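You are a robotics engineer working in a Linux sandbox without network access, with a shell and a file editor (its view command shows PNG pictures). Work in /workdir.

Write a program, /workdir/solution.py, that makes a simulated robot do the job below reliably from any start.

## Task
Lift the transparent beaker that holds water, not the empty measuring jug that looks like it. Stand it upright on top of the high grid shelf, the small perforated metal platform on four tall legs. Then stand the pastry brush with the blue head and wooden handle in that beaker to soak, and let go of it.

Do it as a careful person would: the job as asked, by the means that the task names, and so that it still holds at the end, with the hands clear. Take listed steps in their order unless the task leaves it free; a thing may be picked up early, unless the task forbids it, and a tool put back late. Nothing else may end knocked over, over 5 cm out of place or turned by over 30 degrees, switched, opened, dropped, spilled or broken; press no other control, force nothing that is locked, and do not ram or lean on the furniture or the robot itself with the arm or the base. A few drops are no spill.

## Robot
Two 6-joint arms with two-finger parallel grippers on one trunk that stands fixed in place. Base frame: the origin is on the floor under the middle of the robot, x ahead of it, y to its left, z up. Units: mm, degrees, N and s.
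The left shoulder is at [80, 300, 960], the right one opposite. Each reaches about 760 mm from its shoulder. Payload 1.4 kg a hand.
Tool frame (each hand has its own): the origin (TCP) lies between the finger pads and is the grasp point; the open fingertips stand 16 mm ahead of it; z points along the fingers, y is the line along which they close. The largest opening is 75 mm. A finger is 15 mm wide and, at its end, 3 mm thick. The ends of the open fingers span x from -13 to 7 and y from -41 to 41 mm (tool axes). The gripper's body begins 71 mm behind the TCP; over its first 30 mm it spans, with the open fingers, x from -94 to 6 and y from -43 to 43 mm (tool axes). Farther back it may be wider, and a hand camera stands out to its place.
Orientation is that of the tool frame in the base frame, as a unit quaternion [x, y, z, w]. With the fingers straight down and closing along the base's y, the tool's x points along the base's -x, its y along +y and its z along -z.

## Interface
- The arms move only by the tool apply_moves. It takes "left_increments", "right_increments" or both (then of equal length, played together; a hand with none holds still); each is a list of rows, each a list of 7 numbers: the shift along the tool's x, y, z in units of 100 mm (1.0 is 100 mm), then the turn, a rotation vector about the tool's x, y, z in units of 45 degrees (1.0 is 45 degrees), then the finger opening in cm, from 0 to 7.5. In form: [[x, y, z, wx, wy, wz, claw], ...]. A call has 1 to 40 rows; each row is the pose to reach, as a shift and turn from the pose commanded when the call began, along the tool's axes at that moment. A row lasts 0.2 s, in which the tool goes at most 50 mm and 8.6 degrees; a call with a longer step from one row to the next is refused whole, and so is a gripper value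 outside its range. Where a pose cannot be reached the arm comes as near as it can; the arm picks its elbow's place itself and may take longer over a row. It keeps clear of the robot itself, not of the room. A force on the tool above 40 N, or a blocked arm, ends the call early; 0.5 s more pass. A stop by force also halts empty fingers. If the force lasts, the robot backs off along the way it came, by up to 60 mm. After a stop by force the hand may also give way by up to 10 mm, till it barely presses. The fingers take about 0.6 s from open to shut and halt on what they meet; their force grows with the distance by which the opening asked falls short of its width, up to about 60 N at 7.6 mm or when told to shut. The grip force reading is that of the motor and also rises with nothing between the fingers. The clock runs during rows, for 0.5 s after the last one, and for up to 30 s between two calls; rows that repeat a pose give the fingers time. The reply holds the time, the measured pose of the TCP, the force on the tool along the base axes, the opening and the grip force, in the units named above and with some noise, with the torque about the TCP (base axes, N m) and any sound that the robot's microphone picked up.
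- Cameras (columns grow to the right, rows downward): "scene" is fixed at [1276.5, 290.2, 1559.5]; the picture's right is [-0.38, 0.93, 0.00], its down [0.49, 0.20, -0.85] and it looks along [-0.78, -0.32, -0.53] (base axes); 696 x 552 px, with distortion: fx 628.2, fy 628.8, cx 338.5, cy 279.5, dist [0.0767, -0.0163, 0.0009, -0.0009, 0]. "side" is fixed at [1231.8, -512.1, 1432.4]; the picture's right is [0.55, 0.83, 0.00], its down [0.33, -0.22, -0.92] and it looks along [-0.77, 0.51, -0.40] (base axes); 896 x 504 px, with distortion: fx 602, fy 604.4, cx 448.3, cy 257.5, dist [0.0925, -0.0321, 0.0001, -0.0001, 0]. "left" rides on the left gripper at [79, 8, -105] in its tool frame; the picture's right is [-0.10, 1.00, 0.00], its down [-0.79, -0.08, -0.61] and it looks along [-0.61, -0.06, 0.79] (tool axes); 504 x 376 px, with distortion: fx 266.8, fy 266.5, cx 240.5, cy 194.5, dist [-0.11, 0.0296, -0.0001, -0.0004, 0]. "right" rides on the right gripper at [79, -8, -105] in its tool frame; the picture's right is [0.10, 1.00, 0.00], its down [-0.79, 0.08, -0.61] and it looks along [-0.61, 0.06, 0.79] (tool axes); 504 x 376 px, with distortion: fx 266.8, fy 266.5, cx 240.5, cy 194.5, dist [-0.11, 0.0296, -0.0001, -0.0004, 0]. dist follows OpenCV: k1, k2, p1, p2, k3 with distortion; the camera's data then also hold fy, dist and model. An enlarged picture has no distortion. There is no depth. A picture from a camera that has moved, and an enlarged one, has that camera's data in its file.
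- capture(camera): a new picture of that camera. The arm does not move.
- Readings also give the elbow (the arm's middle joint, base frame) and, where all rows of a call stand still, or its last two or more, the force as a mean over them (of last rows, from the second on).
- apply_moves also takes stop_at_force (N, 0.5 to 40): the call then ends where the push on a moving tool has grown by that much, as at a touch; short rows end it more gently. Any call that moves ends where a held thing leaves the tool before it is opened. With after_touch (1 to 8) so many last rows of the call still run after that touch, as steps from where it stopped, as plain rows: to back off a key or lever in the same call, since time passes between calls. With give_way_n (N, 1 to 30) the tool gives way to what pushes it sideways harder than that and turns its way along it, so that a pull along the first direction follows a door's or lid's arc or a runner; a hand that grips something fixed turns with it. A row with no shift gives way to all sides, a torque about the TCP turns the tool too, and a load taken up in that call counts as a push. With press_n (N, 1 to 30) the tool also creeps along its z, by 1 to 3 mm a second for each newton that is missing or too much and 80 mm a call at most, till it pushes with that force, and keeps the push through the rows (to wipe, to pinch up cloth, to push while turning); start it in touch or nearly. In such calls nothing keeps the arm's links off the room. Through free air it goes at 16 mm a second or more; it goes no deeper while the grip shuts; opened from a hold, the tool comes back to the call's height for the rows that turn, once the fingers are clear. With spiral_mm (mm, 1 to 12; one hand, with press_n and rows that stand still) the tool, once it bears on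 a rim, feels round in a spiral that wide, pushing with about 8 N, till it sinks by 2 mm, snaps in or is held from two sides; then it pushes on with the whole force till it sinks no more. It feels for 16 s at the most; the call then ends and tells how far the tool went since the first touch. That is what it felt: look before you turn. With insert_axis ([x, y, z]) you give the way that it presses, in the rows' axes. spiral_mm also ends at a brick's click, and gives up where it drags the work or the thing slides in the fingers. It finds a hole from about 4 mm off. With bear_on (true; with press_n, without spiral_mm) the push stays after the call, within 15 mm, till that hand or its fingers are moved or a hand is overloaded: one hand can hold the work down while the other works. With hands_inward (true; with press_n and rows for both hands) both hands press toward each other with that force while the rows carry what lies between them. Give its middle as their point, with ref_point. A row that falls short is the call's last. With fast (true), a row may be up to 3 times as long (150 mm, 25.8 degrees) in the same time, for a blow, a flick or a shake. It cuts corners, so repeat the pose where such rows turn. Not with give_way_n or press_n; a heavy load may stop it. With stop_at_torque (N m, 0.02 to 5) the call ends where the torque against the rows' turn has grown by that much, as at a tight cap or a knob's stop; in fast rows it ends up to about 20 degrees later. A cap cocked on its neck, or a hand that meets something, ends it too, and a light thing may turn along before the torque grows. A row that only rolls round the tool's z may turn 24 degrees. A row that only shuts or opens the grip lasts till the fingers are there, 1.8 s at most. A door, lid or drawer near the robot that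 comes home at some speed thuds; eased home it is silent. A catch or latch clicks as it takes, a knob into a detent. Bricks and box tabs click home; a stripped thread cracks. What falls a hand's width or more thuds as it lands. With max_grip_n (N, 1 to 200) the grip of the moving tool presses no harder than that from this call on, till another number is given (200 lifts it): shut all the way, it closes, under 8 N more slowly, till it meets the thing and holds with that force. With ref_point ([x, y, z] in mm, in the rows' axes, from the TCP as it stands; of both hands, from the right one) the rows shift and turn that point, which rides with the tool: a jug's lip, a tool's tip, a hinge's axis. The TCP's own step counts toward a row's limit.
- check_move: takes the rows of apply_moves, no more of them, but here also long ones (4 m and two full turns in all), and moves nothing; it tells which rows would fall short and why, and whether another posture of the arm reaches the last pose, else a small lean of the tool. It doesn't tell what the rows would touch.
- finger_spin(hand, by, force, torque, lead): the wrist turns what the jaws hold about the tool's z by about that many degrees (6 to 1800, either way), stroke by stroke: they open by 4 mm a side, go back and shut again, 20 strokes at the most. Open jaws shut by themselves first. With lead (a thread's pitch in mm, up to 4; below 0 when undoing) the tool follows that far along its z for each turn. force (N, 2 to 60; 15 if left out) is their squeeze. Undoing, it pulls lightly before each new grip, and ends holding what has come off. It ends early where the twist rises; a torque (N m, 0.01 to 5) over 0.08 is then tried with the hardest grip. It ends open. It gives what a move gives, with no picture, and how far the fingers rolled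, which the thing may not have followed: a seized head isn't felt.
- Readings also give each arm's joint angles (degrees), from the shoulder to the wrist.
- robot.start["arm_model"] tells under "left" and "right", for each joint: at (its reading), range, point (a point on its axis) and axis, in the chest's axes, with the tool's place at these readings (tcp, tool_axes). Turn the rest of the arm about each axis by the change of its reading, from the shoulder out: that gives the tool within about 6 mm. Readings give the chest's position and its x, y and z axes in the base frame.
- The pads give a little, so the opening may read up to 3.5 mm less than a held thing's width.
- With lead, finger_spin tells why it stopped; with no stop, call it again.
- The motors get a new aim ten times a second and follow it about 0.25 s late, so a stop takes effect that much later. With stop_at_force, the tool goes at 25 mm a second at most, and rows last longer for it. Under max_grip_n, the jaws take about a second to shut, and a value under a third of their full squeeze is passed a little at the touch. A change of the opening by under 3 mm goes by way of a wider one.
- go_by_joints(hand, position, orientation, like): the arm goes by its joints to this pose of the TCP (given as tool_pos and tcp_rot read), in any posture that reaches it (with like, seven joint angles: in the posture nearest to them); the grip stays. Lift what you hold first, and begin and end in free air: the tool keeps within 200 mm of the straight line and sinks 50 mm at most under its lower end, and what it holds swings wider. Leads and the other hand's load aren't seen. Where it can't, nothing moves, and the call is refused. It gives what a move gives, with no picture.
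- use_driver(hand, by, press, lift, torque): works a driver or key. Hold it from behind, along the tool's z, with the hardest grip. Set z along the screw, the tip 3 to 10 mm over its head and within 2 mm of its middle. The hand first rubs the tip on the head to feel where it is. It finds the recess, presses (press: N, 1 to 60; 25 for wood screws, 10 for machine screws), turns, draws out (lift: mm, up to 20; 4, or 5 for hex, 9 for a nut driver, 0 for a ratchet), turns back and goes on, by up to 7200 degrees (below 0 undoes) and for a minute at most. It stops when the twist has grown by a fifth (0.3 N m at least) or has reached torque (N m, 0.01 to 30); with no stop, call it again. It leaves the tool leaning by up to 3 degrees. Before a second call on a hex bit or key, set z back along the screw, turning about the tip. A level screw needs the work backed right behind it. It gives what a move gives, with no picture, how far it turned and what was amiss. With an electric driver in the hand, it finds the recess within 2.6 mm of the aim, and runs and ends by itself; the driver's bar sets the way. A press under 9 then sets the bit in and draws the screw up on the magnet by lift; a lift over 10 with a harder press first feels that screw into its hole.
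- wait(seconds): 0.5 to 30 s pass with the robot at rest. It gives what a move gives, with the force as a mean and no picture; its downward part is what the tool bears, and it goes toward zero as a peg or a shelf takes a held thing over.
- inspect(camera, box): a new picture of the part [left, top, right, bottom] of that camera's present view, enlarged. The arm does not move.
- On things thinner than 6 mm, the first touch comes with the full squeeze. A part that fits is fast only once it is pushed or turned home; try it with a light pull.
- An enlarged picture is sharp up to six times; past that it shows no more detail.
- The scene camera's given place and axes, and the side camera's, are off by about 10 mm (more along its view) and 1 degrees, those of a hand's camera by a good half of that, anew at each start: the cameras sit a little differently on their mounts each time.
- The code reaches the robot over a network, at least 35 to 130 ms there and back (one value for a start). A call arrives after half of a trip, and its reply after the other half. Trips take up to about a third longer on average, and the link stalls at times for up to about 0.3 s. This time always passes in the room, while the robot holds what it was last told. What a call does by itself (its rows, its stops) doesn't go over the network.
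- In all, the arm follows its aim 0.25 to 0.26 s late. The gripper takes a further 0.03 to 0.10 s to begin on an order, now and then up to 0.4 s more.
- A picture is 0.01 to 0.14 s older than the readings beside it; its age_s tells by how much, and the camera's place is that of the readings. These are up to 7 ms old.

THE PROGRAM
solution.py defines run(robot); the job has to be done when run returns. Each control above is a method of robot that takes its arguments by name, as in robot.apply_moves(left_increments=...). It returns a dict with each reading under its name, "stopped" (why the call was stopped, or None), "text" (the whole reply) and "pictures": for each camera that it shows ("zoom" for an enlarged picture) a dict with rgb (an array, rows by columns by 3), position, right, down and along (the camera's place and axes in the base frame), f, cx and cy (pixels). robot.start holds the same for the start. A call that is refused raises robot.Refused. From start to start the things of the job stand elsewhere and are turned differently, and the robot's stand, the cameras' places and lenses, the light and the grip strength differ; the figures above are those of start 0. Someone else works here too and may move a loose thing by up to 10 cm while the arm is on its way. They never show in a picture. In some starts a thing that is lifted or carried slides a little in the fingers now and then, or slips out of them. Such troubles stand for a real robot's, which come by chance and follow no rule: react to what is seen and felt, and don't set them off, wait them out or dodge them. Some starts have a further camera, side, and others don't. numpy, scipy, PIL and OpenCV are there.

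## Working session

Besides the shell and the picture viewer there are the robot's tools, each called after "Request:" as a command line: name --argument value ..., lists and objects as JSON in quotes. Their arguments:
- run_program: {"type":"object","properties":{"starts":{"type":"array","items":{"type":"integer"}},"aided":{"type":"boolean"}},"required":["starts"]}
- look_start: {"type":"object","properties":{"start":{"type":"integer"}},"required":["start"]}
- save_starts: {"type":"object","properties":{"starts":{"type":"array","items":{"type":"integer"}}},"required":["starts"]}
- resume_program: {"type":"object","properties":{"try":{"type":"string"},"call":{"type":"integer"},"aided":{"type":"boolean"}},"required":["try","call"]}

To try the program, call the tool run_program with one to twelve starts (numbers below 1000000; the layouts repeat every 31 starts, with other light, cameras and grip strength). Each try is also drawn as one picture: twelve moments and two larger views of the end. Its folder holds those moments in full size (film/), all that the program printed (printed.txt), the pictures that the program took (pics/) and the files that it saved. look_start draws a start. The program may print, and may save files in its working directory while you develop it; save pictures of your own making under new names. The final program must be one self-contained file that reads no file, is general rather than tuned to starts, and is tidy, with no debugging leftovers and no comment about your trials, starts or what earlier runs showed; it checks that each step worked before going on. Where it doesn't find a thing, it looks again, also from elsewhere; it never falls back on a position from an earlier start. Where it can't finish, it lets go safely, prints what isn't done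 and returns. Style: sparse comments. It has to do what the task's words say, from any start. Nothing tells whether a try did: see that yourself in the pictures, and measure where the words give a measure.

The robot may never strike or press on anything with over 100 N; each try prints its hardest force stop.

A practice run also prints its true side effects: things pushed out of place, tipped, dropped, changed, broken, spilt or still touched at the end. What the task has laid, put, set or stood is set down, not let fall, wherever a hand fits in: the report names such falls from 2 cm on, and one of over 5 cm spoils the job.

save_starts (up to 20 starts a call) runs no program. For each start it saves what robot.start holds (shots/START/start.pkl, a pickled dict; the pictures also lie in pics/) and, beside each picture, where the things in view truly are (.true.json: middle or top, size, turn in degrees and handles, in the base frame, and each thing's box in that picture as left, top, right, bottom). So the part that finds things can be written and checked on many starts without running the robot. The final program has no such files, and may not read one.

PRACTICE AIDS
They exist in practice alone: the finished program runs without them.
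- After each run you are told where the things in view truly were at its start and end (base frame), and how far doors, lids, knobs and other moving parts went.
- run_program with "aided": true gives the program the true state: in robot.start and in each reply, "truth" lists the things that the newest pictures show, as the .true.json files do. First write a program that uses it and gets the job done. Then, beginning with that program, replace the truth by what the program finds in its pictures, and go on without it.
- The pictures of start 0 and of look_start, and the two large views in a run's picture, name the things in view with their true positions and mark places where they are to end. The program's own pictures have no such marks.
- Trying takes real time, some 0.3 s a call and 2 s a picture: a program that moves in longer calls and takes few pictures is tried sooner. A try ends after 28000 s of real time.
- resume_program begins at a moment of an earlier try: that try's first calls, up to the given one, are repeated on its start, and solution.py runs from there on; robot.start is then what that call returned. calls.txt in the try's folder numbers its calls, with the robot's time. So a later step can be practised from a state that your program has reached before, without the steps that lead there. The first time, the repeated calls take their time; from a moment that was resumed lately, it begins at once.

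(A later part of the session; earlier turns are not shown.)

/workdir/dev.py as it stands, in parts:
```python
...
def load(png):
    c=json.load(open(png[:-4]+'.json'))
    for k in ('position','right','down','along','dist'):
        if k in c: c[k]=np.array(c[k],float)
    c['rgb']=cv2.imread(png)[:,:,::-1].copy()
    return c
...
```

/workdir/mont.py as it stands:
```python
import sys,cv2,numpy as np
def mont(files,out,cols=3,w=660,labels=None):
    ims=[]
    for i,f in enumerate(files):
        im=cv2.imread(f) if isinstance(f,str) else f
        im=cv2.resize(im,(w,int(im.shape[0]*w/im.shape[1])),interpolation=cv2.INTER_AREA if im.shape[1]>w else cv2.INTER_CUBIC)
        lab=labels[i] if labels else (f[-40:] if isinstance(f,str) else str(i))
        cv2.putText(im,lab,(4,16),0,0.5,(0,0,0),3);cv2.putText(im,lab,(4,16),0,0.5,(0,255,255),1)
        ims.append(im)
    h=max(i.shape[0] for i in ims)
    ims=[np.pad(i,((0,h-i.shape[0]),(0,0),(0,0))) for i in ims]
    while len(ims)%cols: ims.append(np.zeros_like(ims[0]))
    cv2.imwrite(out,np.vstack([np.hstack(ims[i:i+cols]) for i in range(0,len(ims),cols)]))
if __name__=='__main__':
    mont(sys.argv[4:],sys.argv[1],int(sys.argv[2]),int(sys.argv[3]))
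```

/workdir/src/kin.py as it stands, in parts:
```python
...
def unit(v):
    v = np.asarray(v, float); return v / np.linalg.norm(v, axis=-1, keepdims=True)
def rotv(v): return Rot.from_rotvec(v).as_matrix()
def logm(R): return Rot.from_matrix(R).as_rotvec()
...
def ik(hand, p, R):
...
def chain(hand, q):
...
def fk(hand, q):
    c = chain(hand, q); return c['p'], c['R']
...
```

View /workdir/tmp/a.png

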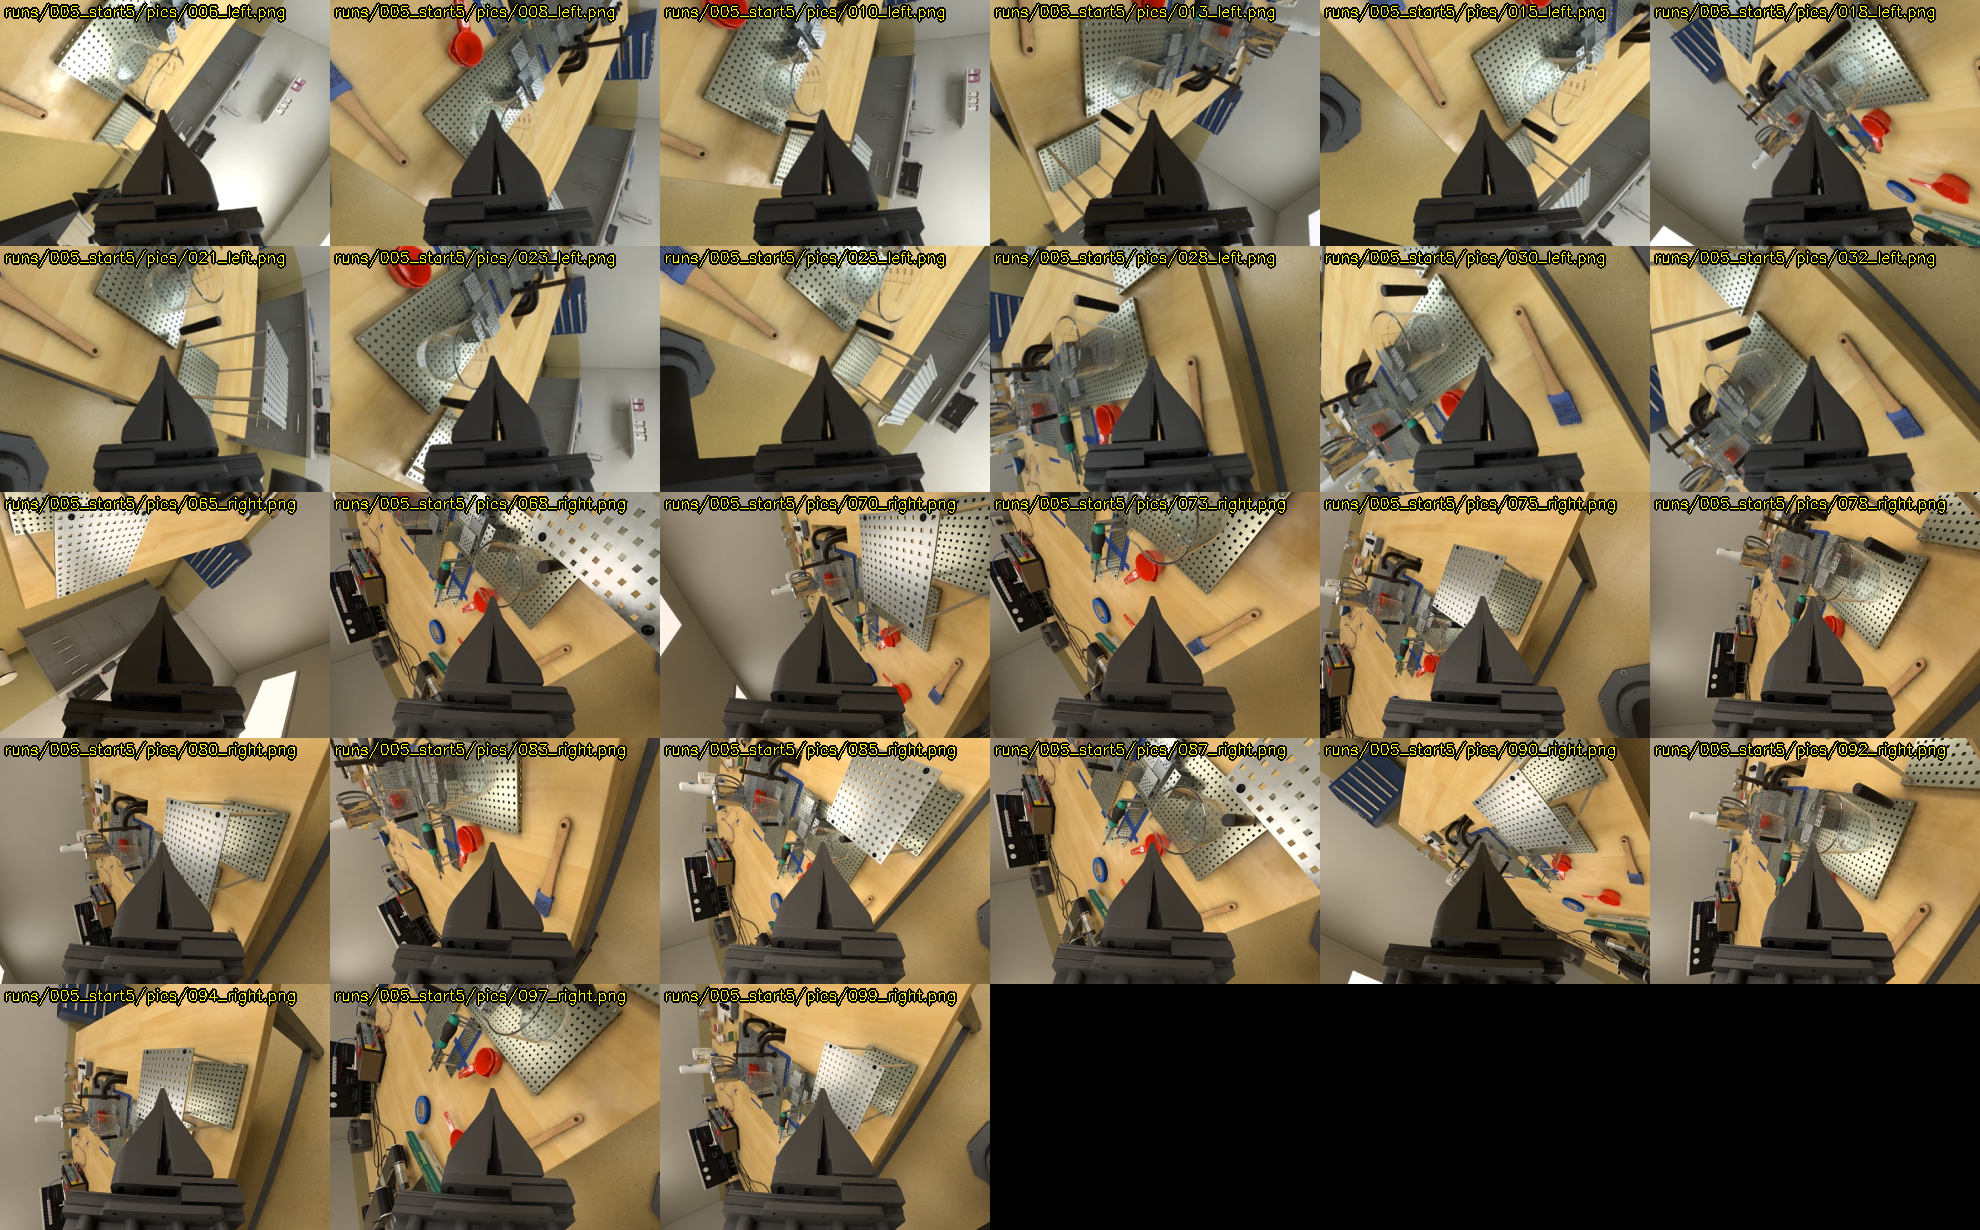

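```bash
cd /workdir; cat > src/vis0.py <<'E'
from scipy.spatial import cKDTree
from scipy.optimize import least_squares
from scipy import ndimage
PITCH = 12.7
class View:
    """A picture with its camera: R holds right, down and along as columns."""
    def __init__(self, pic):
        self.rgb = np.ascontiguousarray(pic['rgb'])
        self.p = np.array(pic['position'], float)
        u, _, vt = np.linalg.svd(np.column_stack([pic['right'], pic['down'], pic['along']]))
        self.R = u @ vt
        self.f = np.array([pic['f'], pic.get('fy', pic['f'])], float)
        self.c = np.array([pic['cx'], pic['cy']], float)
        self.dist = np.array(pic.get('dist', np.zeros(5)), float)
        self.size = np.array(self.rgb.shape[1::-1])
        self.gray = cv2.cvtColor(self.rgb, cv2.COLOR_RGB2GRAY).astype(np.float32)
    def project(self, P):
        d = (np.asarray(P, float) - self.p) @ self.R
        z = np.maximum(d[..., 2], 1e-3)
        x, y = np.clip(d[..., 0] / z, -3, 3), np.clip(d[..., 1] / z, -3, 3)
        k1, k2, p1, p2, _ = self.dist
        r = np.minimum(x * x + y * y, 2.)
        g = 1 + k1 * r + k2 * r * r
        return np.stack([x * g + 2 * p1 * x * y + p2 * (r + 2 * x * x), y * g + p1 * (r + 2 * y * y) + 2 * p2 * x * y], -1) * self.f + self.c
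    def normal(self, uv):
        n = (np.asarray(uv, float).reshape(-1, 1, 2) - self.c) / self.f
        return cv2.undistortPointsIter(n, np.eye(3), self.dist, None, None, (3, 20, 1e-6)).reshape(-1, 2)
    def rays(self, uv):
        n = self.normal(uv)
        return unit(np.c_[n, np.ones(len(n))] @ self.R.T)
    def on_level(self, uv, z):
        d = self.rays(uv)
        return self.p + d * ((z - self.p[2]) / d[:, 2:])
    def holds(self, uv, margin=0):
        return ((uv >= margin) & (uv <= self.size - 1 - margin)).all(-1)

def find_holes(view, size=17):
    g = cv2.GaussianBlur(cv2.resize(view.gray, None, fx=2, fy=2, interpolation=cv2.INTER_CUBIC), (0, 0), 1)
    d = 1 - g / np.maximum(cv2.morphologyEx(g, cv2.MORPH_CLOSE, np.ones((size, size))), 20)
    top = cv2.dilate(d, np.ones((size // 2 | 1, size // 2 | 1)))
    _, _, st, mid = cv2.connectedComponentsWithStats(((d > .12) & (d > .5 * top)).astype(np.uint8))
    ok = (st[:, 4] >= 5) & (st[:, 4] < 2 * size * size) & (st[:, 4] > .3 * st[:, 2] * st[:, 3])
    return (mid[ok] + .5) / 2 - .5

def find_grids(view, size=17, least=25):
    uv = find_holes(view, size)
    if len(uv) < least: return []
    d = view.rays(uv); keep = d[:, 2] < -.12
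    uv, d = uv[keep], d[keep]
    if len(uv) < least: return []
    n, P = view.normal(uv), d[:, :2] / -d[:, 2:]
    tree, used, out = cKDTree(P), np.zeros(len(P), bool), []
    G = np.array([(i, j) for i in (-1, 0, 1) for j in (-1, 0, 1)])
    near = tree.query(P, 7)[1]
    for i in np.argsort(d[:, 2]):
        if used[i]: continue
        V = P[near[i, 1:]] - P[i]; a = V[0]
        across = np.array([-a[1], a[0]])
        b = V[np.argmin(np.linalg.norm(V - across, axis=1))]
        if np.linalg.norm(b - across) > .6 * np.linalg.norm(a): continue
        dd, J = tree.query(P[i] + G @ np.array([a, b]))
        if dd.max() > .22 * np.linalg.norm(a) or used[J].any(): continue
        I = G
        for _ in range(14):
            H = cv2.findHomography(n[J], I.astype(float))[0]
            if H is None: break
            q = cv2.perspectiveTransform(n[None], H)[0]; r = np.round(q)
            m = (np.linalg.norm(q - r, axis=1) < .14) & ~used
            m[m] = cKDTree(I).query(r[m], p=np.inf)[0] <= 2
            if m.sum() < 9: break
            grew = m.sum() > len(J)
            I, J = r[m], np.flatnonzero(m)
            if not grew: break
        ok = (cKDTree(I).query_ball_point(I, 1.5, return_length=True) >= 4)
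        I, J = I[ok], J[ok]
        if len(J) < least: continue
        used[J] = True
        A = np.linalg.lstsq(np.c_[I, np.ones(len(I))], P[J], rcond=None)[0]
        turn = np.round(np.arctan2(A[0, 1] - A[1, 0], A[0, 0] + A[1, 1]) / (np.pi / 2)) * np.pi / 2
        I = np.round(I @ rotv([0, 0, turn])[:2, :2].T); I -= I.min(0)
        h = PITCH / np.sqrt(abs(np.linalg.det(A[:2])))
        X = np.c_[I * PITCH, np.zeros(len(I))]
        def res(v):
            q = (X + v[3:]) @ (rotv(v[:3]) @ view.R)
            return ((q[:, :2] / q[:, 2:] - n[J]) * view.f).ravel()
        s = least_squares(res, np.r_[0, 0, 0, (P[J] * h - X[:, :2]).mean(0), -h], loss='soft_l1', f_scale=.4, x_scale=[.01] * 3 + [3] * 3)
        out.append(dict(turn=s.x[:3], origin=s.x[3:], cells=I, uv=uv[J], rms=np.sqrt(np.mean(s.fun ** 2)), info=s.jac.T @ s.jac))
    return out
E
cat > tmp/cal1.py <<'E'
import sys; sys.path.insert(0,'.')
from dev import *
exec(open('src/kin.py').read()+open('src/vis0.py').read())
import time
out={}
for s in (2,5,12,17):
    D=pickle.load(open(f'runs/005_start{s}/calib.pkl','rb')); sh=np.array(D['T']['high grid shelf']['top'])
    for k,L in enumerate(D['log']):
        v=View(L['pic']); t=time.time(); gs=find_grids(v)
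        L['grids']=gs
        if s==5:
          for g in gs:
            print(L['hand'][0],k,len(g['cells']),g['cells'].max(0)+1,'%.2f'%g['rms'],np.degrees(g['turn']).round(1),(v.p+g['origin']-[sh[0],sh[1],0]).round(),'%.2fs'%(time.time()-t))
        L['pic']=dict(L['pic']); 
    pickle.dump(D,open(f'tmp/cal{s}.pkl','wb'))
E
python3 tmp/cal1.py
```

```text
l 0 139 [16. 15.] 0.24 [-1.  -1.6  0.7] [ 52.  98. 873.] 0.03s
l 0 47 [9. 8.] 0.13 [-1.1 -1.6  0.8] [-49. -30. 873.] 0.03s
l 1 170 [26. 17.] 0.21 [-1.4 -1.8 -0.1] [ 55. 150. 871.] 0.04s
l 1 26 [7. 7.] 0.13 [ 0.2 -2.6 44.6] [335. 663. 735.] 0.04s
l 1 48 [ 6. 11.] 0.14 [-1.3 -1.9 -1. ] [468. 109. 871.] 0.04s
l 2 172 [20. 15.] 0.17 [-1.3 -1.4 -0.3] [ 53.  99. 872.] 0.03s
l 2 25 [6. 6.] 0.21 [-0.1 -0.7 -0.2] [102. 142. 873.] 0.03s
l 2 37 [9. 6.] 0.12 [-1.8 -1.4 -0.2] [-35.  -4. 875.] 0.03s
l 3 182 [29. 15.] 0.20 [-1.2 -1.9  0.2] [ 57. 104. 876.] 0.03s
l 3 119 [12. 12.] 0.12 [-1.  -1.9  0.3] [-57. -74. 875.] 0.03s
l 4 169 [20. 15.] 0.13 [-1.3 -1.8  0. ] [ 54. 102. 870.] 0.04s
l 4 42 [ 5. 12.] 0.13 [-1.2 -1.9 -0. ] [ 30. -77. 869.] 0.04s
l 4 27 [7. 6.] 0.17 [-1.4 -1.6 -0.8] [466.  98. 869.] 0.04s
l 4 28 [7. 7.] 0.18 [-1.5 -1.8  0. ] [   4.  -13. 1040.] 0.04s
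l 5 83 [12. 15.] 0.53 [-1.7  2.  -0.7] [ 45. 104. 854.] 0.04s
l 5 43 [11.  6.] 0.14 [-0.4 -0.   0.7] [ 89. 228. 863.] 0.04s
l 5 35 [8. 7.] 0.31 [-0.2 -0.2  0.8] [ -11.   -0. 1033.] 0.04s
l 6 121 [16. 15.] 0.24 [-1.6 -1.3 -0.3] [ 53.  96. 869.] 0.03s
l 6 98 [11. 12.] 0.13 [-1.7 -1.4 -0.4] [-49. -81. 870.] 0.04s
l 6 118 [12. 12.] 0.16 [-1.6 -1.4 -0.4] [ -61.  -81. 1038.] 0.04s
l 7 186 [29. 15.] 0.24 [-1.4 -1.7 -0.6] [ 57. 101. 874.] 0.04s
l 8 85 [11. 15.] 0.19 [-1.3 -1.7  0.3] [ 52.  99. 869.] 0.03s
l 8 27 [6. 5.] 0.23 [-0.2  0.1 -0.3] [ 93. 139. 869.] 0.03s
l 8 102 [11. 12.] 0.10 [-1.3 -1.6  0.2] [-50. -79. 870.] 0.03s
l 9 152 [21. 15.] 0.14 [ 0.3 -0.4 -0.1] [ 50. 109. 861.] 0.03s
l 9 55 [10.  9.] 0.14 [ 0.3 -0.3 -0.2] [-39. -31. 861.] 0.03s
l 10 167 [24. 15.] 0.14 [ 0.5 -0.5  0.2] [ 49. 112. 863.] 0.03s
l 11 120 [22. 15.] 0.17 [ 0.4 -0.7  0.4] [ 49. 113. 863.] 0.03s
l 11 78 [10. 12.] 0.15 [ 0.5 -0.7  0.4] [-39. -65. 863.] 0.03s
l 12 183 [23. 24.] 0.19 [ 0.5 -0.6  0.4] [ 41.  -2. 864.] 0.03s
l 12 45 [ 6. 11.] 0.16 [ 0.5 -0.6  0.5] [   3.  -53. 1033.] 0.03s
l 13 136 [20. 15.] 0.25 [-1.5 -1.6  0.1] [ 54.  99. 874.] 0.02s
l 14 168 [20. 15.] 0.15 [-1.5 -1.8 -0.2] [ 56. 101. 871.] 0.03s
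l 14 29 [7. 7.] 0.56 [ 0.   0.8 -1.3] [108. 127. 871.] 0.03s
l 15 91 [14. 15.] 0.20 [-1.2 -1.7  0.4] [ 54. 101. 872.] 0.03s
l 15 32 [10.  8.] 0.12 [-1.4 -1.8  0.4] [-34. -26. 874.] 0.03s
l 16 98 [13. 15.] 0.21 [-1.5 -1.6  0. ] [ 52.  99. 869.] 0.03s
l 16 26 [7. 5.] 0.37 [-0.3 -0.  -0.4] [ 96. 138. 869.] 0.03s
l 16 84 [10. 12.] 0.12 [-1.5 -1.6 -0. ] [-37. -79. 869.] 0.03s
l 17 33 [8. 7.] 0.14 [-0.1 -0.4  0.5] [-16.  -2. 862.] 0.03s
l 17 119 [19. 15.] 0.18 [-0.  -0.4  0.5] [ 48. 113. 862.] 0.03s
l 17 26 [7. 6.] 0.27 [0.1 1.5 0.8] [ 93. 153. 863.] 0.03s
l 18 94 [12.  9.] 0.19 [ 0.2 -0.1 -0.1] [-63. -30. 861.] 0.03s
l 18 78 [11. 15.] 0.16 [ 0.3 -0.3 -0. ] [ 51. 111. 862.] 0.03s
l 18 53 [10.  8.] 0.48 [ 0.1 -0.4 -0.1] [ -37.  -18. 1030.] 0.03s
l 19 141 [20. 15.] 0.16 [-1.2 -1.7  0.5] [ 56. 102. 876.] 0.03s
l 19 68 [12. 10.] 0.15 [-1.2 -1.7  0.6] [-58. -50. 876.] 0.03s
l 20 113 [12. 12.] 0.11 [ 0.4 -0.3 -0. ] [-61. -69. 861.] 0.03s
l 20 51 [ 6. 15.] 0.12 [ 0.2 -0.3 -0.2] [ 52. 107. 861.] 0.03s
l 20 105 [12. 12.] 0.19 [ 0.2 -0.4 -0. ] [ -61.  -70. 1030.] 0.03s
l 21 141 [18. 15.] 0.17 [ 0.1 -1.   1.1] [ 55. 113. 868.] 0.03s
l 21 67 [ 7. 12.] 0.22 [ 0. -1.  1.] [  5. -66. 868.] 0.03s
r 22 54 [13.  7.] 0.35 [ 0.2 -3.3 -0.8] [-71. -77. 863.] 0.02s
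r 22 144 [12. 12.] 0.13 [ 0.4 -3.6 -0.7] [ -57.  -75. 1033.] 0.02s
r 23 56 [13. 12.] 1.94 [ 3.1 -2.2 -0.4] [ -33.    5. 1029.] 0.05s
r 23 124 [20. 16.] 0.36 [ 1.4 -4.1 -0. ] [ 62.  89. 861.] 0.05s
r 23 62 [12. 25.] 0.14 [ 1.2 -4.  -0.8] [479. 162. 861.] 0.05s
r 24 86 [ 9. 12.] 0.23 [ 0.9 -4.1  0.2] [-30. -73. 861.] 0.04s
r 24 145 [12. 13.] 0.21 [ 1.1 -4.4  0.2] [ -53.  -74. 1032.] 0.04s
r 24 39 [ 9. 14.] 0.17 [ 0.9 -4.2  0.2] [ 46. 116. 863.] 0.04s
r 25 118 [23. 14.] 0.42 [ 2.5 -7.1 -0.3] [ 47. 114. 840.] 0.04s
r 26 109 [10. 12.] 0.10 [ 1.6 -3.9  0.3] [-53. -77. 865.] 0.04s
r 26 129 [12. 12.] 0.22 [ 2.1 -4.2  0.3] [ -51.  -75. 1036.] 0.04s
r 26 30 [12.  8.] 0.23 [-2.6 -4.6 -2. ] [159. 120. 859.] 0.04s
r 27 32 [7. 6.] 0.31 [ 2.  -3.   0.3] [ 12.   2. 865.] 0.04s
r 27 134 [16. 15.] 0.27 [ 1.7 -3.3  0.1] [ 63. 102. 867.] 0.04s
r 27 25 [8. 9.] 0.39 [ 2.4 -0.3  1.6] [239. 168. 835.] 0.04s
r 28 103 [10. 12.] 0.16 [ 0.8 -4.2  0.3] [-55. -75. 862.] 0.03s
r 28 124 [12. 12.] 0.18 [ 1.1 -4.5  0.2] [ -53.  -74. 1032.] 0.03s
r 29 110 [20. 13.] 0.19 [ 1.8 -3.6  0.1] [ 59. 126. 869.] 0.03s
r 29 26 [7. 6.] 0.20 [ 1.9 -1.4  0.1] [104. 139. 867.] 0.03s
r 30 59 [ 6. 12.] 0.19 [ 1.1 -3.   0.3] [-60. -78. 858.] 0.04s
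r 30 138 [12. 13.] 0.40 [ 2.1 -3.9  0.2] [ -54.  -73. 1031.] 0.04s
r 30 41 [6. 9.] 0.10 [ 1.3 -3.9  0.3] [ 61. 152. 861.] 0.04s
r 30 25 [7. 7.] 0.21 [-1.6 -3.5  0.3] [238. 191. 827.] 0.04s
r 31 107 [20. 16.] 0.18 [ 1.1 -3.6 -0.1] [ 61.  91. 859.] 0.07s
r 31 28 [6. 7.] 0.38 [-2.   1.3  0.5] [ 80. 124. 851.] 0.07s
r 31 62 [15.  8.] 0.31 [-0.5 -1.3  0.6] [128. 193. 830.] 0.07s
r 31 30 [15.  8.] 0.26 [ 1.8 -3.2 44.1] [119. 551. 719.] 0.07s
r 31 72 [14. 23.] 0.18 [ 1.3 -3.3 -1. ] [477. 190. 856.] 0.07s
r 32 116 [12. 12.] 0.11 [ 0.  -4.4 -0.1] [-62. -71. 864.] 0.04s
r 32 154 [14. 14.] 0.23 [ 0.2 -4.6 -0.1] [ -87.  -71. 1034.] 0.04s
r 32 38 [ 7. 15.] 0.11 [-0.  -4.2 -0.1] [ 51. 106. 863.] 0.04s
r 33 46 [9. 7.] 0.42 [ 1.8 -2.9  0.3] [-16.  -2. 866.] 0.04s
r 33 133 [19. 15.] 0.23 [ 1.9 -3.6  0.6] [ 63. 102. 870.] 0.04s
r 33 25 [5. 7.] 0.28 [ 2.3 -2.5  0.4] [122. 128. 874.] 0.04s
r 34 132 [12. 12.] 0.13 [ 1.4 -3.9  0.5] [-54. -78. 866.] 0.03s
r 34 110 [12. 12.] 0.18 [ 1.7 -4.2  0.5] [ -52.  -77. 1036.] 0.03s
r 35 140 [26. 15.] 0.29 [ 1.8 -3.2  0.1] [ 63. 103. 864.] 0.04s
r 35 29 [6. 7.] 0.43 [ 1.9 -1.  -0.1] [105. 141. 861.] 0.04s
r 35 71 [12. 15.] 0.16 [ 1.9 -3.3 -0.8] [478. 290. 865.] 0.04s
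r 36 83 [12. 12.] 0.15 [ 0.2 -4.   0.2] [-56. -77. 858.] 0.03s
r 36 121 [12. 12.] 0.18 [ 1.  -4.5  0.1] [ -53.  -73. 1031.] 0.03s
r 37 119 [19. 15.] 0.25 [-0.3 -3.7 -0.9] [ 56. 109. 870.] 0.05s
r 37 29 [5. 9.] 0.25 [-0.  -3.2 -0.9] [ 30. -30. 866.] 0.05s
r 37 27 [8. 6.] 0.27 [-0.6 -2.  -1.2] [ 88. 144. 870.] 0.05s
r 37 92 [10. 13.] 0.50 [-0.5 -3.6 -1. ] [ -33.  -70. 1039.] 0.05s
r 38 119 [13. 10.] 0.66 [-1.8 -3.8 -0.7] [ -68.  -74. 1039.] 0.02s
r 39 191 [26. 16.] 0.23 [ 1.  -2.8 -0.8] [ 60. 104. 864.] 0.04s
r 39 125 [12. 12.] 0.14 [ 1.  -2.7 -0.7] [-54. -73. 864.] 0.04s
r 40 124 [12. 12.] 0.15 [-0.3 -4.1 -0.6] [ -58.  -71. 1035.] 0.02s
r 41 174 [23. 15.] 0.19 [ 0.9 -3.2 -0.8] [ 57. 103. 866.] 0.05s
r 41 83 [ 8. 12.] 0.21 [ 0.9 -3.1 -0.8] [ -7. -76. 865.] 0.05s
r 41 32 [8. 7.] 0.13 [ 2.3 -2.7 44.4] [272. 807. 762.] 0.05s
r 41 76 [11. 10.] 0.25 [ 0.9 -3.2 -0.9] [ -58.  -50. 1034.] 0.05s
r 42 144 [13. 12.] 0.23 [-0.1 -4.  -0.6] [ -73.  -75. 1035.] 0.02s
r 43 88 [19.  8.] 0.17 [ 1.7 -3.8 -0.2] [ 56. 190. 867.] 0.03s
```

```bash
cd /workdir; cat > tmp/cal2.py <<'E'
import sys; sys.path.insert(0,'.')
from dev import *
exec(open('src/kin.py').read()+open('src/vis0.py').read())
np.set_printoptions(suppress=True,linewidth=200,precision=2)
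def torques(hand,q):
    c=chain(hand,q); R=c['R']; 
    pts=[(c['shoulder']+c['elbow'])/2,(c['elbow']+c['j4'])/2,(c['j4']+c['wrist'])/2-20*c['x0'],c['wrist']+R[:,2]*10,c['wrist']+R@[3,0,80]]
    m=[1.47,.98,.47,.4,.7]
    ax=[c['n'],c['n'],c['n'],-c['x0'],R[:,2]]; org=[c['shoulder'],c['elbow'],c['j4'],c['wrist'],c['wrist']]
    return np.array([0]+[sum(np.cross(pts[k]-org[j],[0,0,-9.81*m[k]])@ax[j] for k in range(j,5))/1000 for j in range(5)])
def data(s,hand):
    D=pickle.load(open(f'tmp/cal{s}.pkl','rb')); sh=np.array(D['T']['high grid shelf']['top']); out=[]
    for L in D['log']:
        if L['hand']!=hand: continue
        v=View(L['pic']); q=ik(hand,L['p'],L['R'])[0]
        for g in L['grids']:
            o=v.p+g['origin']
            if len(g['cells'])<80 or g['rms']>.25 or o[0]>sh[0]+200: continue
            kind='top' if o[2]>1000 else ('base' if o[0]-sh[0]+g['cells'][:,0].max()*12.7<100 and o[1]-sh[1]+g['cells'][:,1].max()*12.7<100 else 'plate')
            if kind=='plate' and o[1]-sh[1]<80: continue
            out.append(dict(q=q,qc=L['qc'],tau=torques(hand,q),Rc=rotv(g['turn'])@v.R,origin=g['origin'],kind=kind,full=(g['cells'].max(0)==11).all(),mp=L['R'].T@(v.p-L['p']),mR=L['R'].T@v.R,sh=sh))
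    return out
def pred(hand,d,x):
    q=d['q']+x[:6]+x[12:18]*d['tau']+x[18:24]*np.tanh(d['tau']/np.array([1,.3,.3,.05,.05,.005]))
    p,R=fk(hand,q); return p+R@(d['mp']+x[6:9]),R@rotv(np.radians(x[9:12]))@d['mR']
if __name__=='__main__':
 for s in (2,5,12,17):
  for hand in ('left','right'):
    D=data(s,hand)
    if s==2: print(np.mean([d['mp'] for d in D],0),np.std([d['mp'] for d in D],0),D[0]['mR'].round(4), np.abs([d['tau'] for d in D]).max(0))
    for name,sig in (('off',[3]*6+[5]*3+[.6]*3+[1e-4]*12),('comp',[3]*6+[5]*3+[.6]*3+[1e-4,.3,.3,3,3,30]+[1e-4]*6),('all',[3]*6+[5]*3+[.6]*3+[1e-4,.3,.3,3,3,30]+[1e-4]+[1]*5)):
      sig=np.array(sig); x=np.zeros(26)
      for stage in (0,1):
        def res(x,raw=False):
            r=[]
            for d in D:
                p,R=pred(hand,d,x); o=p+d['origin']-d['sh']
                e=np.degrees(logm(R@d['Rc'].T)); dz=o[2]-(0 if d['kind']=='top' else -168)
                xy=o[:2]+69.85-(x[24:] if d['kind']=='plate' else 0)
                if not(d['full'] and d['kind']!='plate'): xy=((xy+6.35)%12.7-6.35)*stage
                r.append(np.r_[e,xy,dz])
            r=np.array(r)
            return r if raw else np.r_[(r/[.15,.15,.15,1,1,1]).ravel(),x[:24]/sig,x[24:]/100]
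        if stage:
            P=[(pred(hand,d,x)[0]+d['origin']-d['sh'])[:2]+69.85 for d in D if d['kind']=='plate']
            x[24:]=np.angle(np.exp(2j*np.pi*np.array(P)/12.7).mean(0))*12.7/2/np.pi
        x=least_squares(res,x,loss='soft_l1',x_scale=np.r_[sig,1,1]).x
      print(s,hand,name,len(D),'rms',np.sqrt((res(x,True)**2).mean(0)),'\n    off',x[:6],'mount',x[6:12],'comp',x[13:18],'back',x[19:24],'ph',x[24:])
E
python3 tmp/cal2.py
```

```text
[  78.82    7.87 -104.57] [0.88 0.71 0.58] [[-0.1  -0.79 -0.61]
 [ 1.   -0.08 -0.06]
 [ 0.   -0.61  0.79]] [ 0.   12.39  6.41  1.34  0.38  0.02]
2 left off 17 rms [0.68 1.08 0.14 3.33 1.52 6.64] 
    off [ 0.35  2.35 -3.6   6.51  1.06  3.83] mount [ 0.61 -2.87 -1.22 -0.63 -0.53  0.16] comp [-0. -0.  0.  0. -0.] back [ 0. -0.  0.  0. -0.] ph [-7.95  1.58]
2 left comp 17 rms [0.67 1.07 0.12 3.25 1.52 6.54] 
    off [ 0.37  2.57 -0.59  6.04  1.06  3.84] mount [ 0.74 -2.8  -1.37 -0.64 -0.5   0.17] comp [-0.02 -0.5   0.42  0.27 -0.83] back [ 0. -0.  0.  0. -0.] ph [-7.81  1.63]
2 left all 17 rms [0.67 1.07 0.12 3.25 1.53 6.54] 
    off [ 0.38  2.37 -0.43  5.71  1.07  3.84] mount [ 0.77 -2.81 -1.36 -0.64 -0.46  0.17] comp [-0.02 -0.52  0.44 -0.08  2.17] back [ 0.21 -0.05  0.31  0.11 -0.04] ph [-7.75  1.62]
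[  79.06   -7.71 -104.38] [0.42 0.27 0.22] [[ 0.1  -0.79 -0.61]
 [ 1.    0.08  0.06]
 [ 0.   -0.61  0.79]] [ 0.   12.24  6.19  1.33  0.45  0.02]
2 right off 32 rms [0.29 0.18 0.16 1.25 1.2  1.54] 
    off [ 0.81 -0.57  1.08 -1.27 -2.18  0.89] mount [ 2.18 -0.16 -0.21  0.11 -0.51  0.05] comp [ 0.  0.  0. -0.  0.] back [-0.  0. -0. -0.  0.] ph [-0.39  0.15]
2 right comp 32 rms [0.21 0.14 0.17 0.92 1.41 1.21] 
    off [ 0.83 -1.21  0.48 -1.56 -2.08  0.93] mount [ 1.95 -0.36  0.44  0.09 -0.62  0.04] comp [ 0.07  0.1   0.4  -0.81 -0.76] back [-0.  0. -0. -0.  0.] ph [-0.1   0.23]
2 right all 32 rms [0.21 0.14 0.17 0.92 1.41 1.18] 
    off [ 0.84 -1.09  0.39 -1.36 -2.09  0.94] mount [ 1.93 -0.37  0.48  0.09 -0.64  0.05] comp [ 0.07  0.11  0.36 -0.57 -8.62] back [-0.11  0.04 -0.14 -0.09  0.12] ph [-0.13  0.22]
5 left off 25 rms [0.1  0.08 0.14 1.2  1.07 1.06] 
    off [-0.22 -1.11  1.58 -1.69  0.21 -0.5 ] mount [ 5.02 -5.67 -5.7  -0.93 -0.25  0.06] comp [0. 0. 0. 0. 0.] back [-0.  0. -0.  0.  0.] ph [ 1.42 -0.43]
5 left comp 25 rms [0.08 0.06 0.14 1.2  1.09 0.79] 
    off [-0.23 -1.49  2.28 -2.13  0.2  -0.48] mount [ 5.01 -5.78 -5.54 -0.95 -0.22  0.06] comp [ 0.03 -0.12  0.46  0.32  5.04] back [-0.  0. -0.  0. -0.] ph [ 1.35 -0.47]
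5 left all 25 rms [0.08 0.06 0.13 1.21 1.09 0.79] 
    off [-0.22 -1.38  2.26 -2.    0.2  -0.47] mount [ 4.97 -5.75 -5.39 -0.95 -0.23  0.06] comp [ 0.03 -0.15  0.53  0.02 24.68] back [-0.14  0.2  -0.19  0.05 -0.28] ph [ 1.4  -0.47]
5 right off 24 rms [0.41 0.22 0.14 3.2  1.6  3.55] 
    off [ 0.85 -2.03  3.45 -4.96 -1.22  0.26] mount [  0.64  -4.12 -13.76   0.41  -0.6    0.09] comp [ 0.  0. -0. -0.  0.] back [-0.  0. -0.  0.  0.] ph [ 2.13 -0.92]
5 right comp 24 rms [0.26 0.28 0.14 2.44 1.51 2.04] 
    off [ 0.92 -3.22  3.41 -4.43 -1.24  0.26] mount [ -0.09  -2.93 -11.13   0.26  -0.68   0.06] comp [ 0.15 -0.08  0.05 -0.65 10.22] back [-0.  0. -0.  0.  0.] ph [3.38 0.3 ]
5 right all 24 rms [0.26 0.28 0.13 2.41 1.51 2.02] 
    off [ 0.91 -2.97  3.17 -4.14 -1.33  0.28] mount [ -0.08  -2.99 -11.28   0.26  -0.68   0.06] comp [ 0.15 -0.08  0.01 -0.9  -9.68] back [-0.24  0.25 -0.28  0.16  0.29] ph [3.33 0.25]
12 left off 19 rms [0.11 0.11 0.16 4.28 1.74 3.  ] 
    off [-0.82 -2.84  4.63 -5.91  1.14 -0.98] mount [-5.24 -4.6  -1.   -0.03 -0.22  0.06] comp [ 0. -0.  0.  0.  0.] back [-0.  0. -0.  0.  0.] ph [0.35 1.88]
12 left comp 19 rms [0.11 0.24 0.14 4.15 1.76 1.27] 
    off [-0.81 -4.36  8.78 -7.2   1.15 -0.95] mount [-5.19 -4.6  -0.39  0.02 -0.22  0.06] comp [ 0.15 -0.69  1.28  0.18  7.51] back [-0.  0. -0. -0.  0.] ph [0.22 1.97]
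12 left all 19 rms [0.12 0.24 0.13 4.14 1.75 1.29] 
    off [-0.8  -4.05  8.29 -6.81  1.15 -0.94] mount [-5.19 -4.59 -0.49  0.02 -0.22  0.06] comp [ 0.15 -0.66  1.22  0.3  -4.51] back [-0.28  0.33 -0.32 -0.01  0.17] ph [0.23 2.04]
12 right off 17 rms [ 1.71  1.84  0.16  3.33  3.31 12.56] 
    off [ 0.06 -0.74  3.7  -7.52  0.17  3.92] mount [ -0.77  -7.66 -14.73  -0.49  -0.6    0.26] comp [ 0.  0.  0. -0. -0.] back [-0.  0. -0. -0. -0.] ph [2.5  1.87]
12 right comp 17 rms [ 1.53  1.75  0.17  2.61  2.74 12.19] 
    off [  0.53  -2.59 -11.23  -3.96  -0.16   4.19] mount [ -2.44  -9.76 -10.04  -0.49  -0.62   0.29] comp [ 0.1   2.64 -2.81 -0.77 -8.75] back [-0. -0. -0. -0. -0.] ph [2.38 3.58]
12 right all 17 rms [ 1.54  1.75  0.17  2.61  2.74 12.18] 
    off [  0.53  -2.38 -10.81  -3.72  -0.16   4.19] mount [ -2.45  -9.75 -10.02  -0.49  -0.62   0.29] comp [ 0.1   2.63 -2.78 -0.57 -8.43] back [-0.21 -0.34 -0.27 -0.05 -0.  ] ph [2.39 3.59]
17 left off 21 rms [0.12 0.09 0.16 1.38 1.32 1.1 ] 
    off [-0.42 -0.95  1.82 -1.89  0.89 -4.  ] mount [-13.1    2.23   2.35  -0.27  -0.39  -0.13] comp [ 0. -0.  0. -0.  0.] back [-0.  0. -0. -0.  0.] ph [ 0.55 -0.22]
17 left comp 21 rms [0.1  0.09 0.17 1.31 1.33 0.92] 
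    off [-0.44 -0.76  4.62 -2.58  0.91 -4.01] mount [-13.15   2.22   2.29  -0.25  -0.43  -0.13] comp [-0.03 -0.44  0.62 -0.2   1.43] back [-0.  0. -0.  0.  0.] ph [ 0.17 -0.21]
17 left all 21 rms [0.1  0.08 0.16 1.27 1.31 0.94] 
    off [-0.45 -0.66  4.12 -2.35  0.94 -4.02] mount [-13.1    2.26   2.18  -0.24  -0.42  -0.13] comp [ -0.03  -0.41   0.61  -0.58 -12.35] back [-0.07  0.28 -0.21  0.11  0.2 ] ph [ 0.17 -0.29]
17 right off 19 rms [0.27 0.26 0.21 2.3  1.73 2.06] 
    off [ 1.94 -0.67  1.02 -2.05 -4.28 -1.98] mount [ -0.77  -1.45 -12.18  -0.29  -0.16  -0.02] comp [ 0.  0. -0.  0.  0.] back [-0.  0. -0.  0.  0.] ph [-0.09 -0.44]
17 right comp 19 rms [0.23 0.26 0.22 2.03 1.93 1.45] 
    off [ 2.05 -1.53  2.46 -2.37 -4.42 -1.92] mount [ -1.26  -1.49 -11.07  -0.33  -0.16  -0.02] comp [ 0.09 -0.26  0.47  0.31 -2.71] back [-0.  0. -0.  0.  0.] ph [0.52 0.58]
17 right all 19 rms [0.17 0.23 0.2  2.15 1.89 1.33] 
    off [ 2.03 -1.35  2.19 -1.96 -4.49 -1.88] mount [ -1.28  -1.49 -11.54  -0.34  -0.13  -0.02] comp [  0.09  -0.23   0.13  -0.19 -76.22] back [-0.14  0.2  -0.19  0.2   0.99] ph [0.41 0.7 ]
```

```bash
cd /workdir; cat > tmp/fing.py <<'E'
import sys; sys.path.insert(0,'.')
from dev import *
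exec(open('src/kin.py').read()+open('src/vis0.py').read())
np.set_printoptions(suppress=True,linewidth=200,precision=4)
M={'left':[], 'right':[]}; ims=[]
for s in range(31):
    st=pickle.load(open(f'shots/{s}/start.pkl','rb'))
    for h in M:
        v=View(st['pictures'][h]); m=st['arm_model'][h]; R=np.array(m['tool_axes']).T; p=np.array(st[h+'_tool_pos'])
        M[h].append(np.r_[R.T@(v.p-p),(R.T@v.R).ravel(),v.f,v.c,v.dist[:2],st[h+'_opening']])
        if s in (3,8,21): ims.append(v.rgb[:,:,::-1].copy())
for h in M: print(np.mean(M[h],0),'\n',np.std(M[h],0))
mont(ims,'tmp/a.png',3,660)
print(set((tuple(pickle.load(open(f'shots/{s}/start.pkl','rb'))['pictures'][c]['rgb'].shape),c) for s in range(31) for c in ('left','right','scene','side')))
print([pickle.load(open(f'shots/{s}/start.pkl','rb'))['pictures']['scene']['f'] for s in range(31)])
E
python3 tmp/fing.py
```

```text
[  79.3592    7.8818 -104.491    -0.0974   -0.7871   -0.6091    0.9952   -0.077    -0.0597    0.0001   -0.612     0.7908  266.8     266.5     240.5     194.5      -0.11      0.0296   74.9484] 
 [0.8008 0.911  0.1768 0.0009 0.0006 0.0008 0.0001 0.001  0.0008 0.0009 0.0007 0.0006 0.     0.     0.     0.     0.     0.     0.1644]
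[  79.1613   -7.661  -104.0795    0.0975   -0.7871   -0.6091    0.9952    0.0772    0.0596    0.0001   -0.612     0.7909  266.8     266.5     240.5     194.5      -0.11      0.0296   74.9774] 
 [0.6062 0.378  0.7793 0.0009 0.0006 0.0007 0.0001 0.0009 0.0008 0.0008 0.0008 0.0006 0.     0.     0.     0.     0.     0.     0.166 ]
{((504, 896, 3), 'side'), ((376, 504, 3), 'right'), ((376, 504, 3), 'left'), ((552, 696, 3), 'scene')}
[628.2, 615.6, 716.9, 741.1, 604.5, 636.8, 729.8, 737.0, 606.7, 521.8, 473.2, 628.1, 741.1, 741.1, 741.1, 555.8, 624.1, 584.9, 472.4, 474.0, 741.1, 651.5, 599.9, 621.0, 496.8, 677.9, 724.0, 680.9, 613.7, 741.1, 591.7]
```

View /workdir/tmp/a.png

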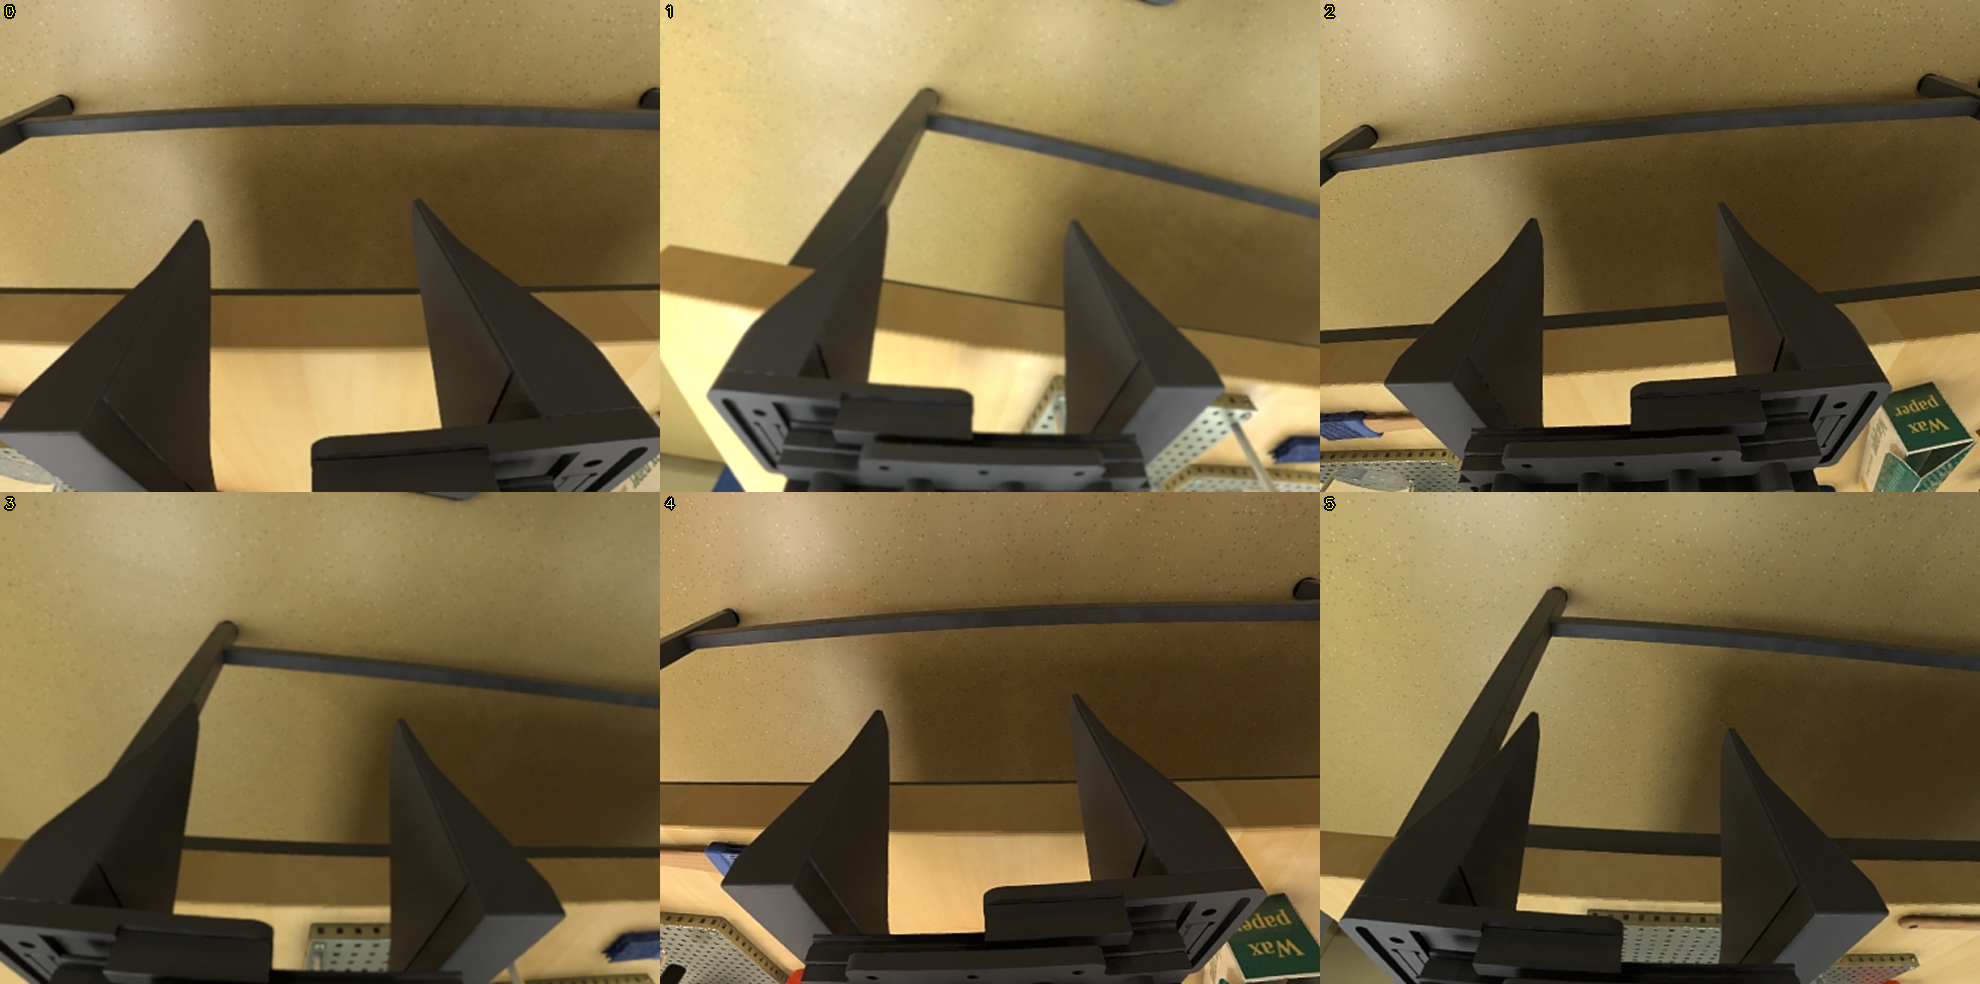

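```bash
cd /workdir; cat > tmp/fing2.py <<'E'
import sys; sys.path.insert(0,'.')
from dev import *
exec(open('src/kin.py').read()+open('src/vis0.py').read())
np.set_printoptions(suppress=True,linewidth=200,precision=1)
def mount(h):
    s=1 if h=='left' else -1
    R=np.array([[-.0974*s,-.7871,-.6091],[.9952,-.0771*s,-.0597*s],[0,-.612,.7908]]); u,_,vt=np.linalg.svd(R)
    return np.array([79.,7.8*s,-104.5]),u@vt
views=[]
for s in range(31):
    st=pickle.load(open(f'shots/{s}/start.pkl','rb'))
    for h in ('left','right'):
        v=View(st['pictures'][h]); f=cv2.GaussianBlur(v.rgb.astype(np.float32),(0,0),.7)
        ch=f[...,0]+f[...,1]-2*f[...,2]; val=f.sum(-1)
        m=((ch<.2*val+8)&(val<330)).astype(np.uint8)
        m=cv2.morphologyEx(m,cv2.MORPH_OPEN,np.ones((3,3)))
        v.sd=cv2.GaussianBlur((ndimage.distance_transform_edt(1-m)-ndimage.distance_transform_edt(m)).astype(np.float32),(0,0),.7)
        v.sd-=np.sign(v.sd)*np.minimum(np.abs(v.sd),.0)
        v.h=h; v.o=75.; v.m=m; views.append(v)
ZK=np.array([15,8,0,-10,-20,-30,-40,-48.]); XK=np.array([-4,-12,-20,-30,-42,-55,-68.])
m0=np.r_[[3.5,6,9,13,17,21,25,28],[15,11,4,-5,-16,-28,-40],[6,16,1.5]]
def curve(m,o):
    z=np.linspace(14,-47,16); x=np.linspace(-5,-66,12)
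    out=np.c_[np.full(16,6.),o/2+np.interp(-z,-ZK,m[:8]),z]; inn=np.c_[x,np.full(12,o/2),np.interp(-x,-XK,m[8:15])]
    P=np.r_[out,inn,[[m[15],o/2+m[17],16]]*3]
    return np.r_[P,P*[1,-1,1]]
def res1(v,x,m):
    p,R=mount(v.h); v.p=p+x[:3]; v.R=rotv(np.radians(x[3:]))@R
    uv=v.project(curve(m,v.o))
    return np.r_[ndimage.map_coordinates(v.sd,uv.T[::-1],order=1,mode='nearest')*v.holds(uv),x/[6,6,6,.5,.5,.5]]
X=np.zeros((len(views),6)); m=m0.copy()
for it in range(3):
    for i,v in enumerate(views):
        best=min((least_squares(lambda x:res1(v,x,m),x0,loss='cauchy' if it else 'soft_l1',f_scale=1 if it else 3,x_scale=[5,5,5,.5,.5,.5],diff_step=None) for x0 in [X[i]]+[np.r_[np.array([-.61,0,.79])*k,0,0,0] for k in (-12,0,12)]),key=lambda s:s.cost)
        X[i]=best.x
    from scipy.sparse import lil_matrix
    n=len(res1(views[0],X[0],m)); N=len(views); S=lil_matrix((N*n,6*N+len(m)))
    for i in range(N): S[i*n:(i+1)*n,6*i:6*i+6]=1
    S[:,6*N:]=1
    s=least_squares(lambda z:np.concatenate([res1(v,z[6*i:6*i+6],z[6*N:]) for i,v in enumerate(views)]),np.r_[X.ravel(),m],jac_sparsity=S,loss='cauchy',max_nfev=60,x_scale='jac')
    X=s.x[:6*N].reshape(-1,6); m=s.x[6*N:]
    print(s.cost,np.median(np.abs(s.fun)),m,X.mean(0),X.std(0))
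for s in (2,5,12,17): print(s,X[2*s],X[2*s+1])
ims=[]
for i in (6,7,16,17,42,43):
    v=views[i]; res1(v,X[i],m); im=cv2.resize(v.rgb[:,:,::-1],None,fx=1.3,fy=1.3)
    for u in v.project(curve(m,75)): cv2.circle(im,tuple(np.round((u+.5)*1.3-.5).astype(int)),1,(0,0,255),-1)
    ims.append(im)
mont(ims,'tmp/a.png',3,655)
E
time python3 tmp/fing2.py
```

```text
4447.346176806336 1.8762186169624329 [  5.7   7.3   8.6  12.1  16.4  20.7  24.8  27.3  10.5   6.3  -4.9  -5.1 -15.4 -28.  -38.6   6.9  16.    1.1] [ 3.2  0.3  3.8  0.   0.  -0.1] [6.1 2.5 8.4 0.6 0.6 0.9]
4150.504372091628 1.4382683634757996 [  5.8   7.4   8.6  12.1  16.4  20.6  24.8  27.4  10.3   5.7  -6.7  -5.3 -15.3 -28.  -38.6   7.   16.    1. ] [ 3.8  0.3  3.5 -0.  -0.1 -0. ] [6.1 2.6 6.9 0.5 0.6 0.8]
4000.2319830085044 1.2716293334960938 [  5.8   7.4   8.6  12.   16.4  20.6  24.8  27.4   9.9   5.1  -7.1  -5.2 -15.2 -28.  -38.5   6.9  16.    0.9] [ 3.8  0.3  3.4 -0.1 -0.1  0. ] [6.1 2.8 6.5 0.6 0.7 0.8]
2 [ 4.3 -1.5 -4.5 -0.5 -0.9  0.4] [ 5.9 -3.6  4.7 -0.5  0.  -0.8]
5 [ 8.9 -0.8  0.  -0.2 -0.2  1.8] [ 1.7 -2.3  1.   0.4  0.4  0.2]
12 [-0.1 -0.9 10.4  0.7 -0.3  0.9] [-1.6 -5.9 13.4 -0.4 -0.6  0.1]
17 [-6.9  1.7  5.7 -1.  -1.5 -0.6] [ 4.7 -0.6 -6.1 -0.2 -0.8  0.3]
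real	0m45.052s
user	0m42.816s
sys	0m0.384s
```

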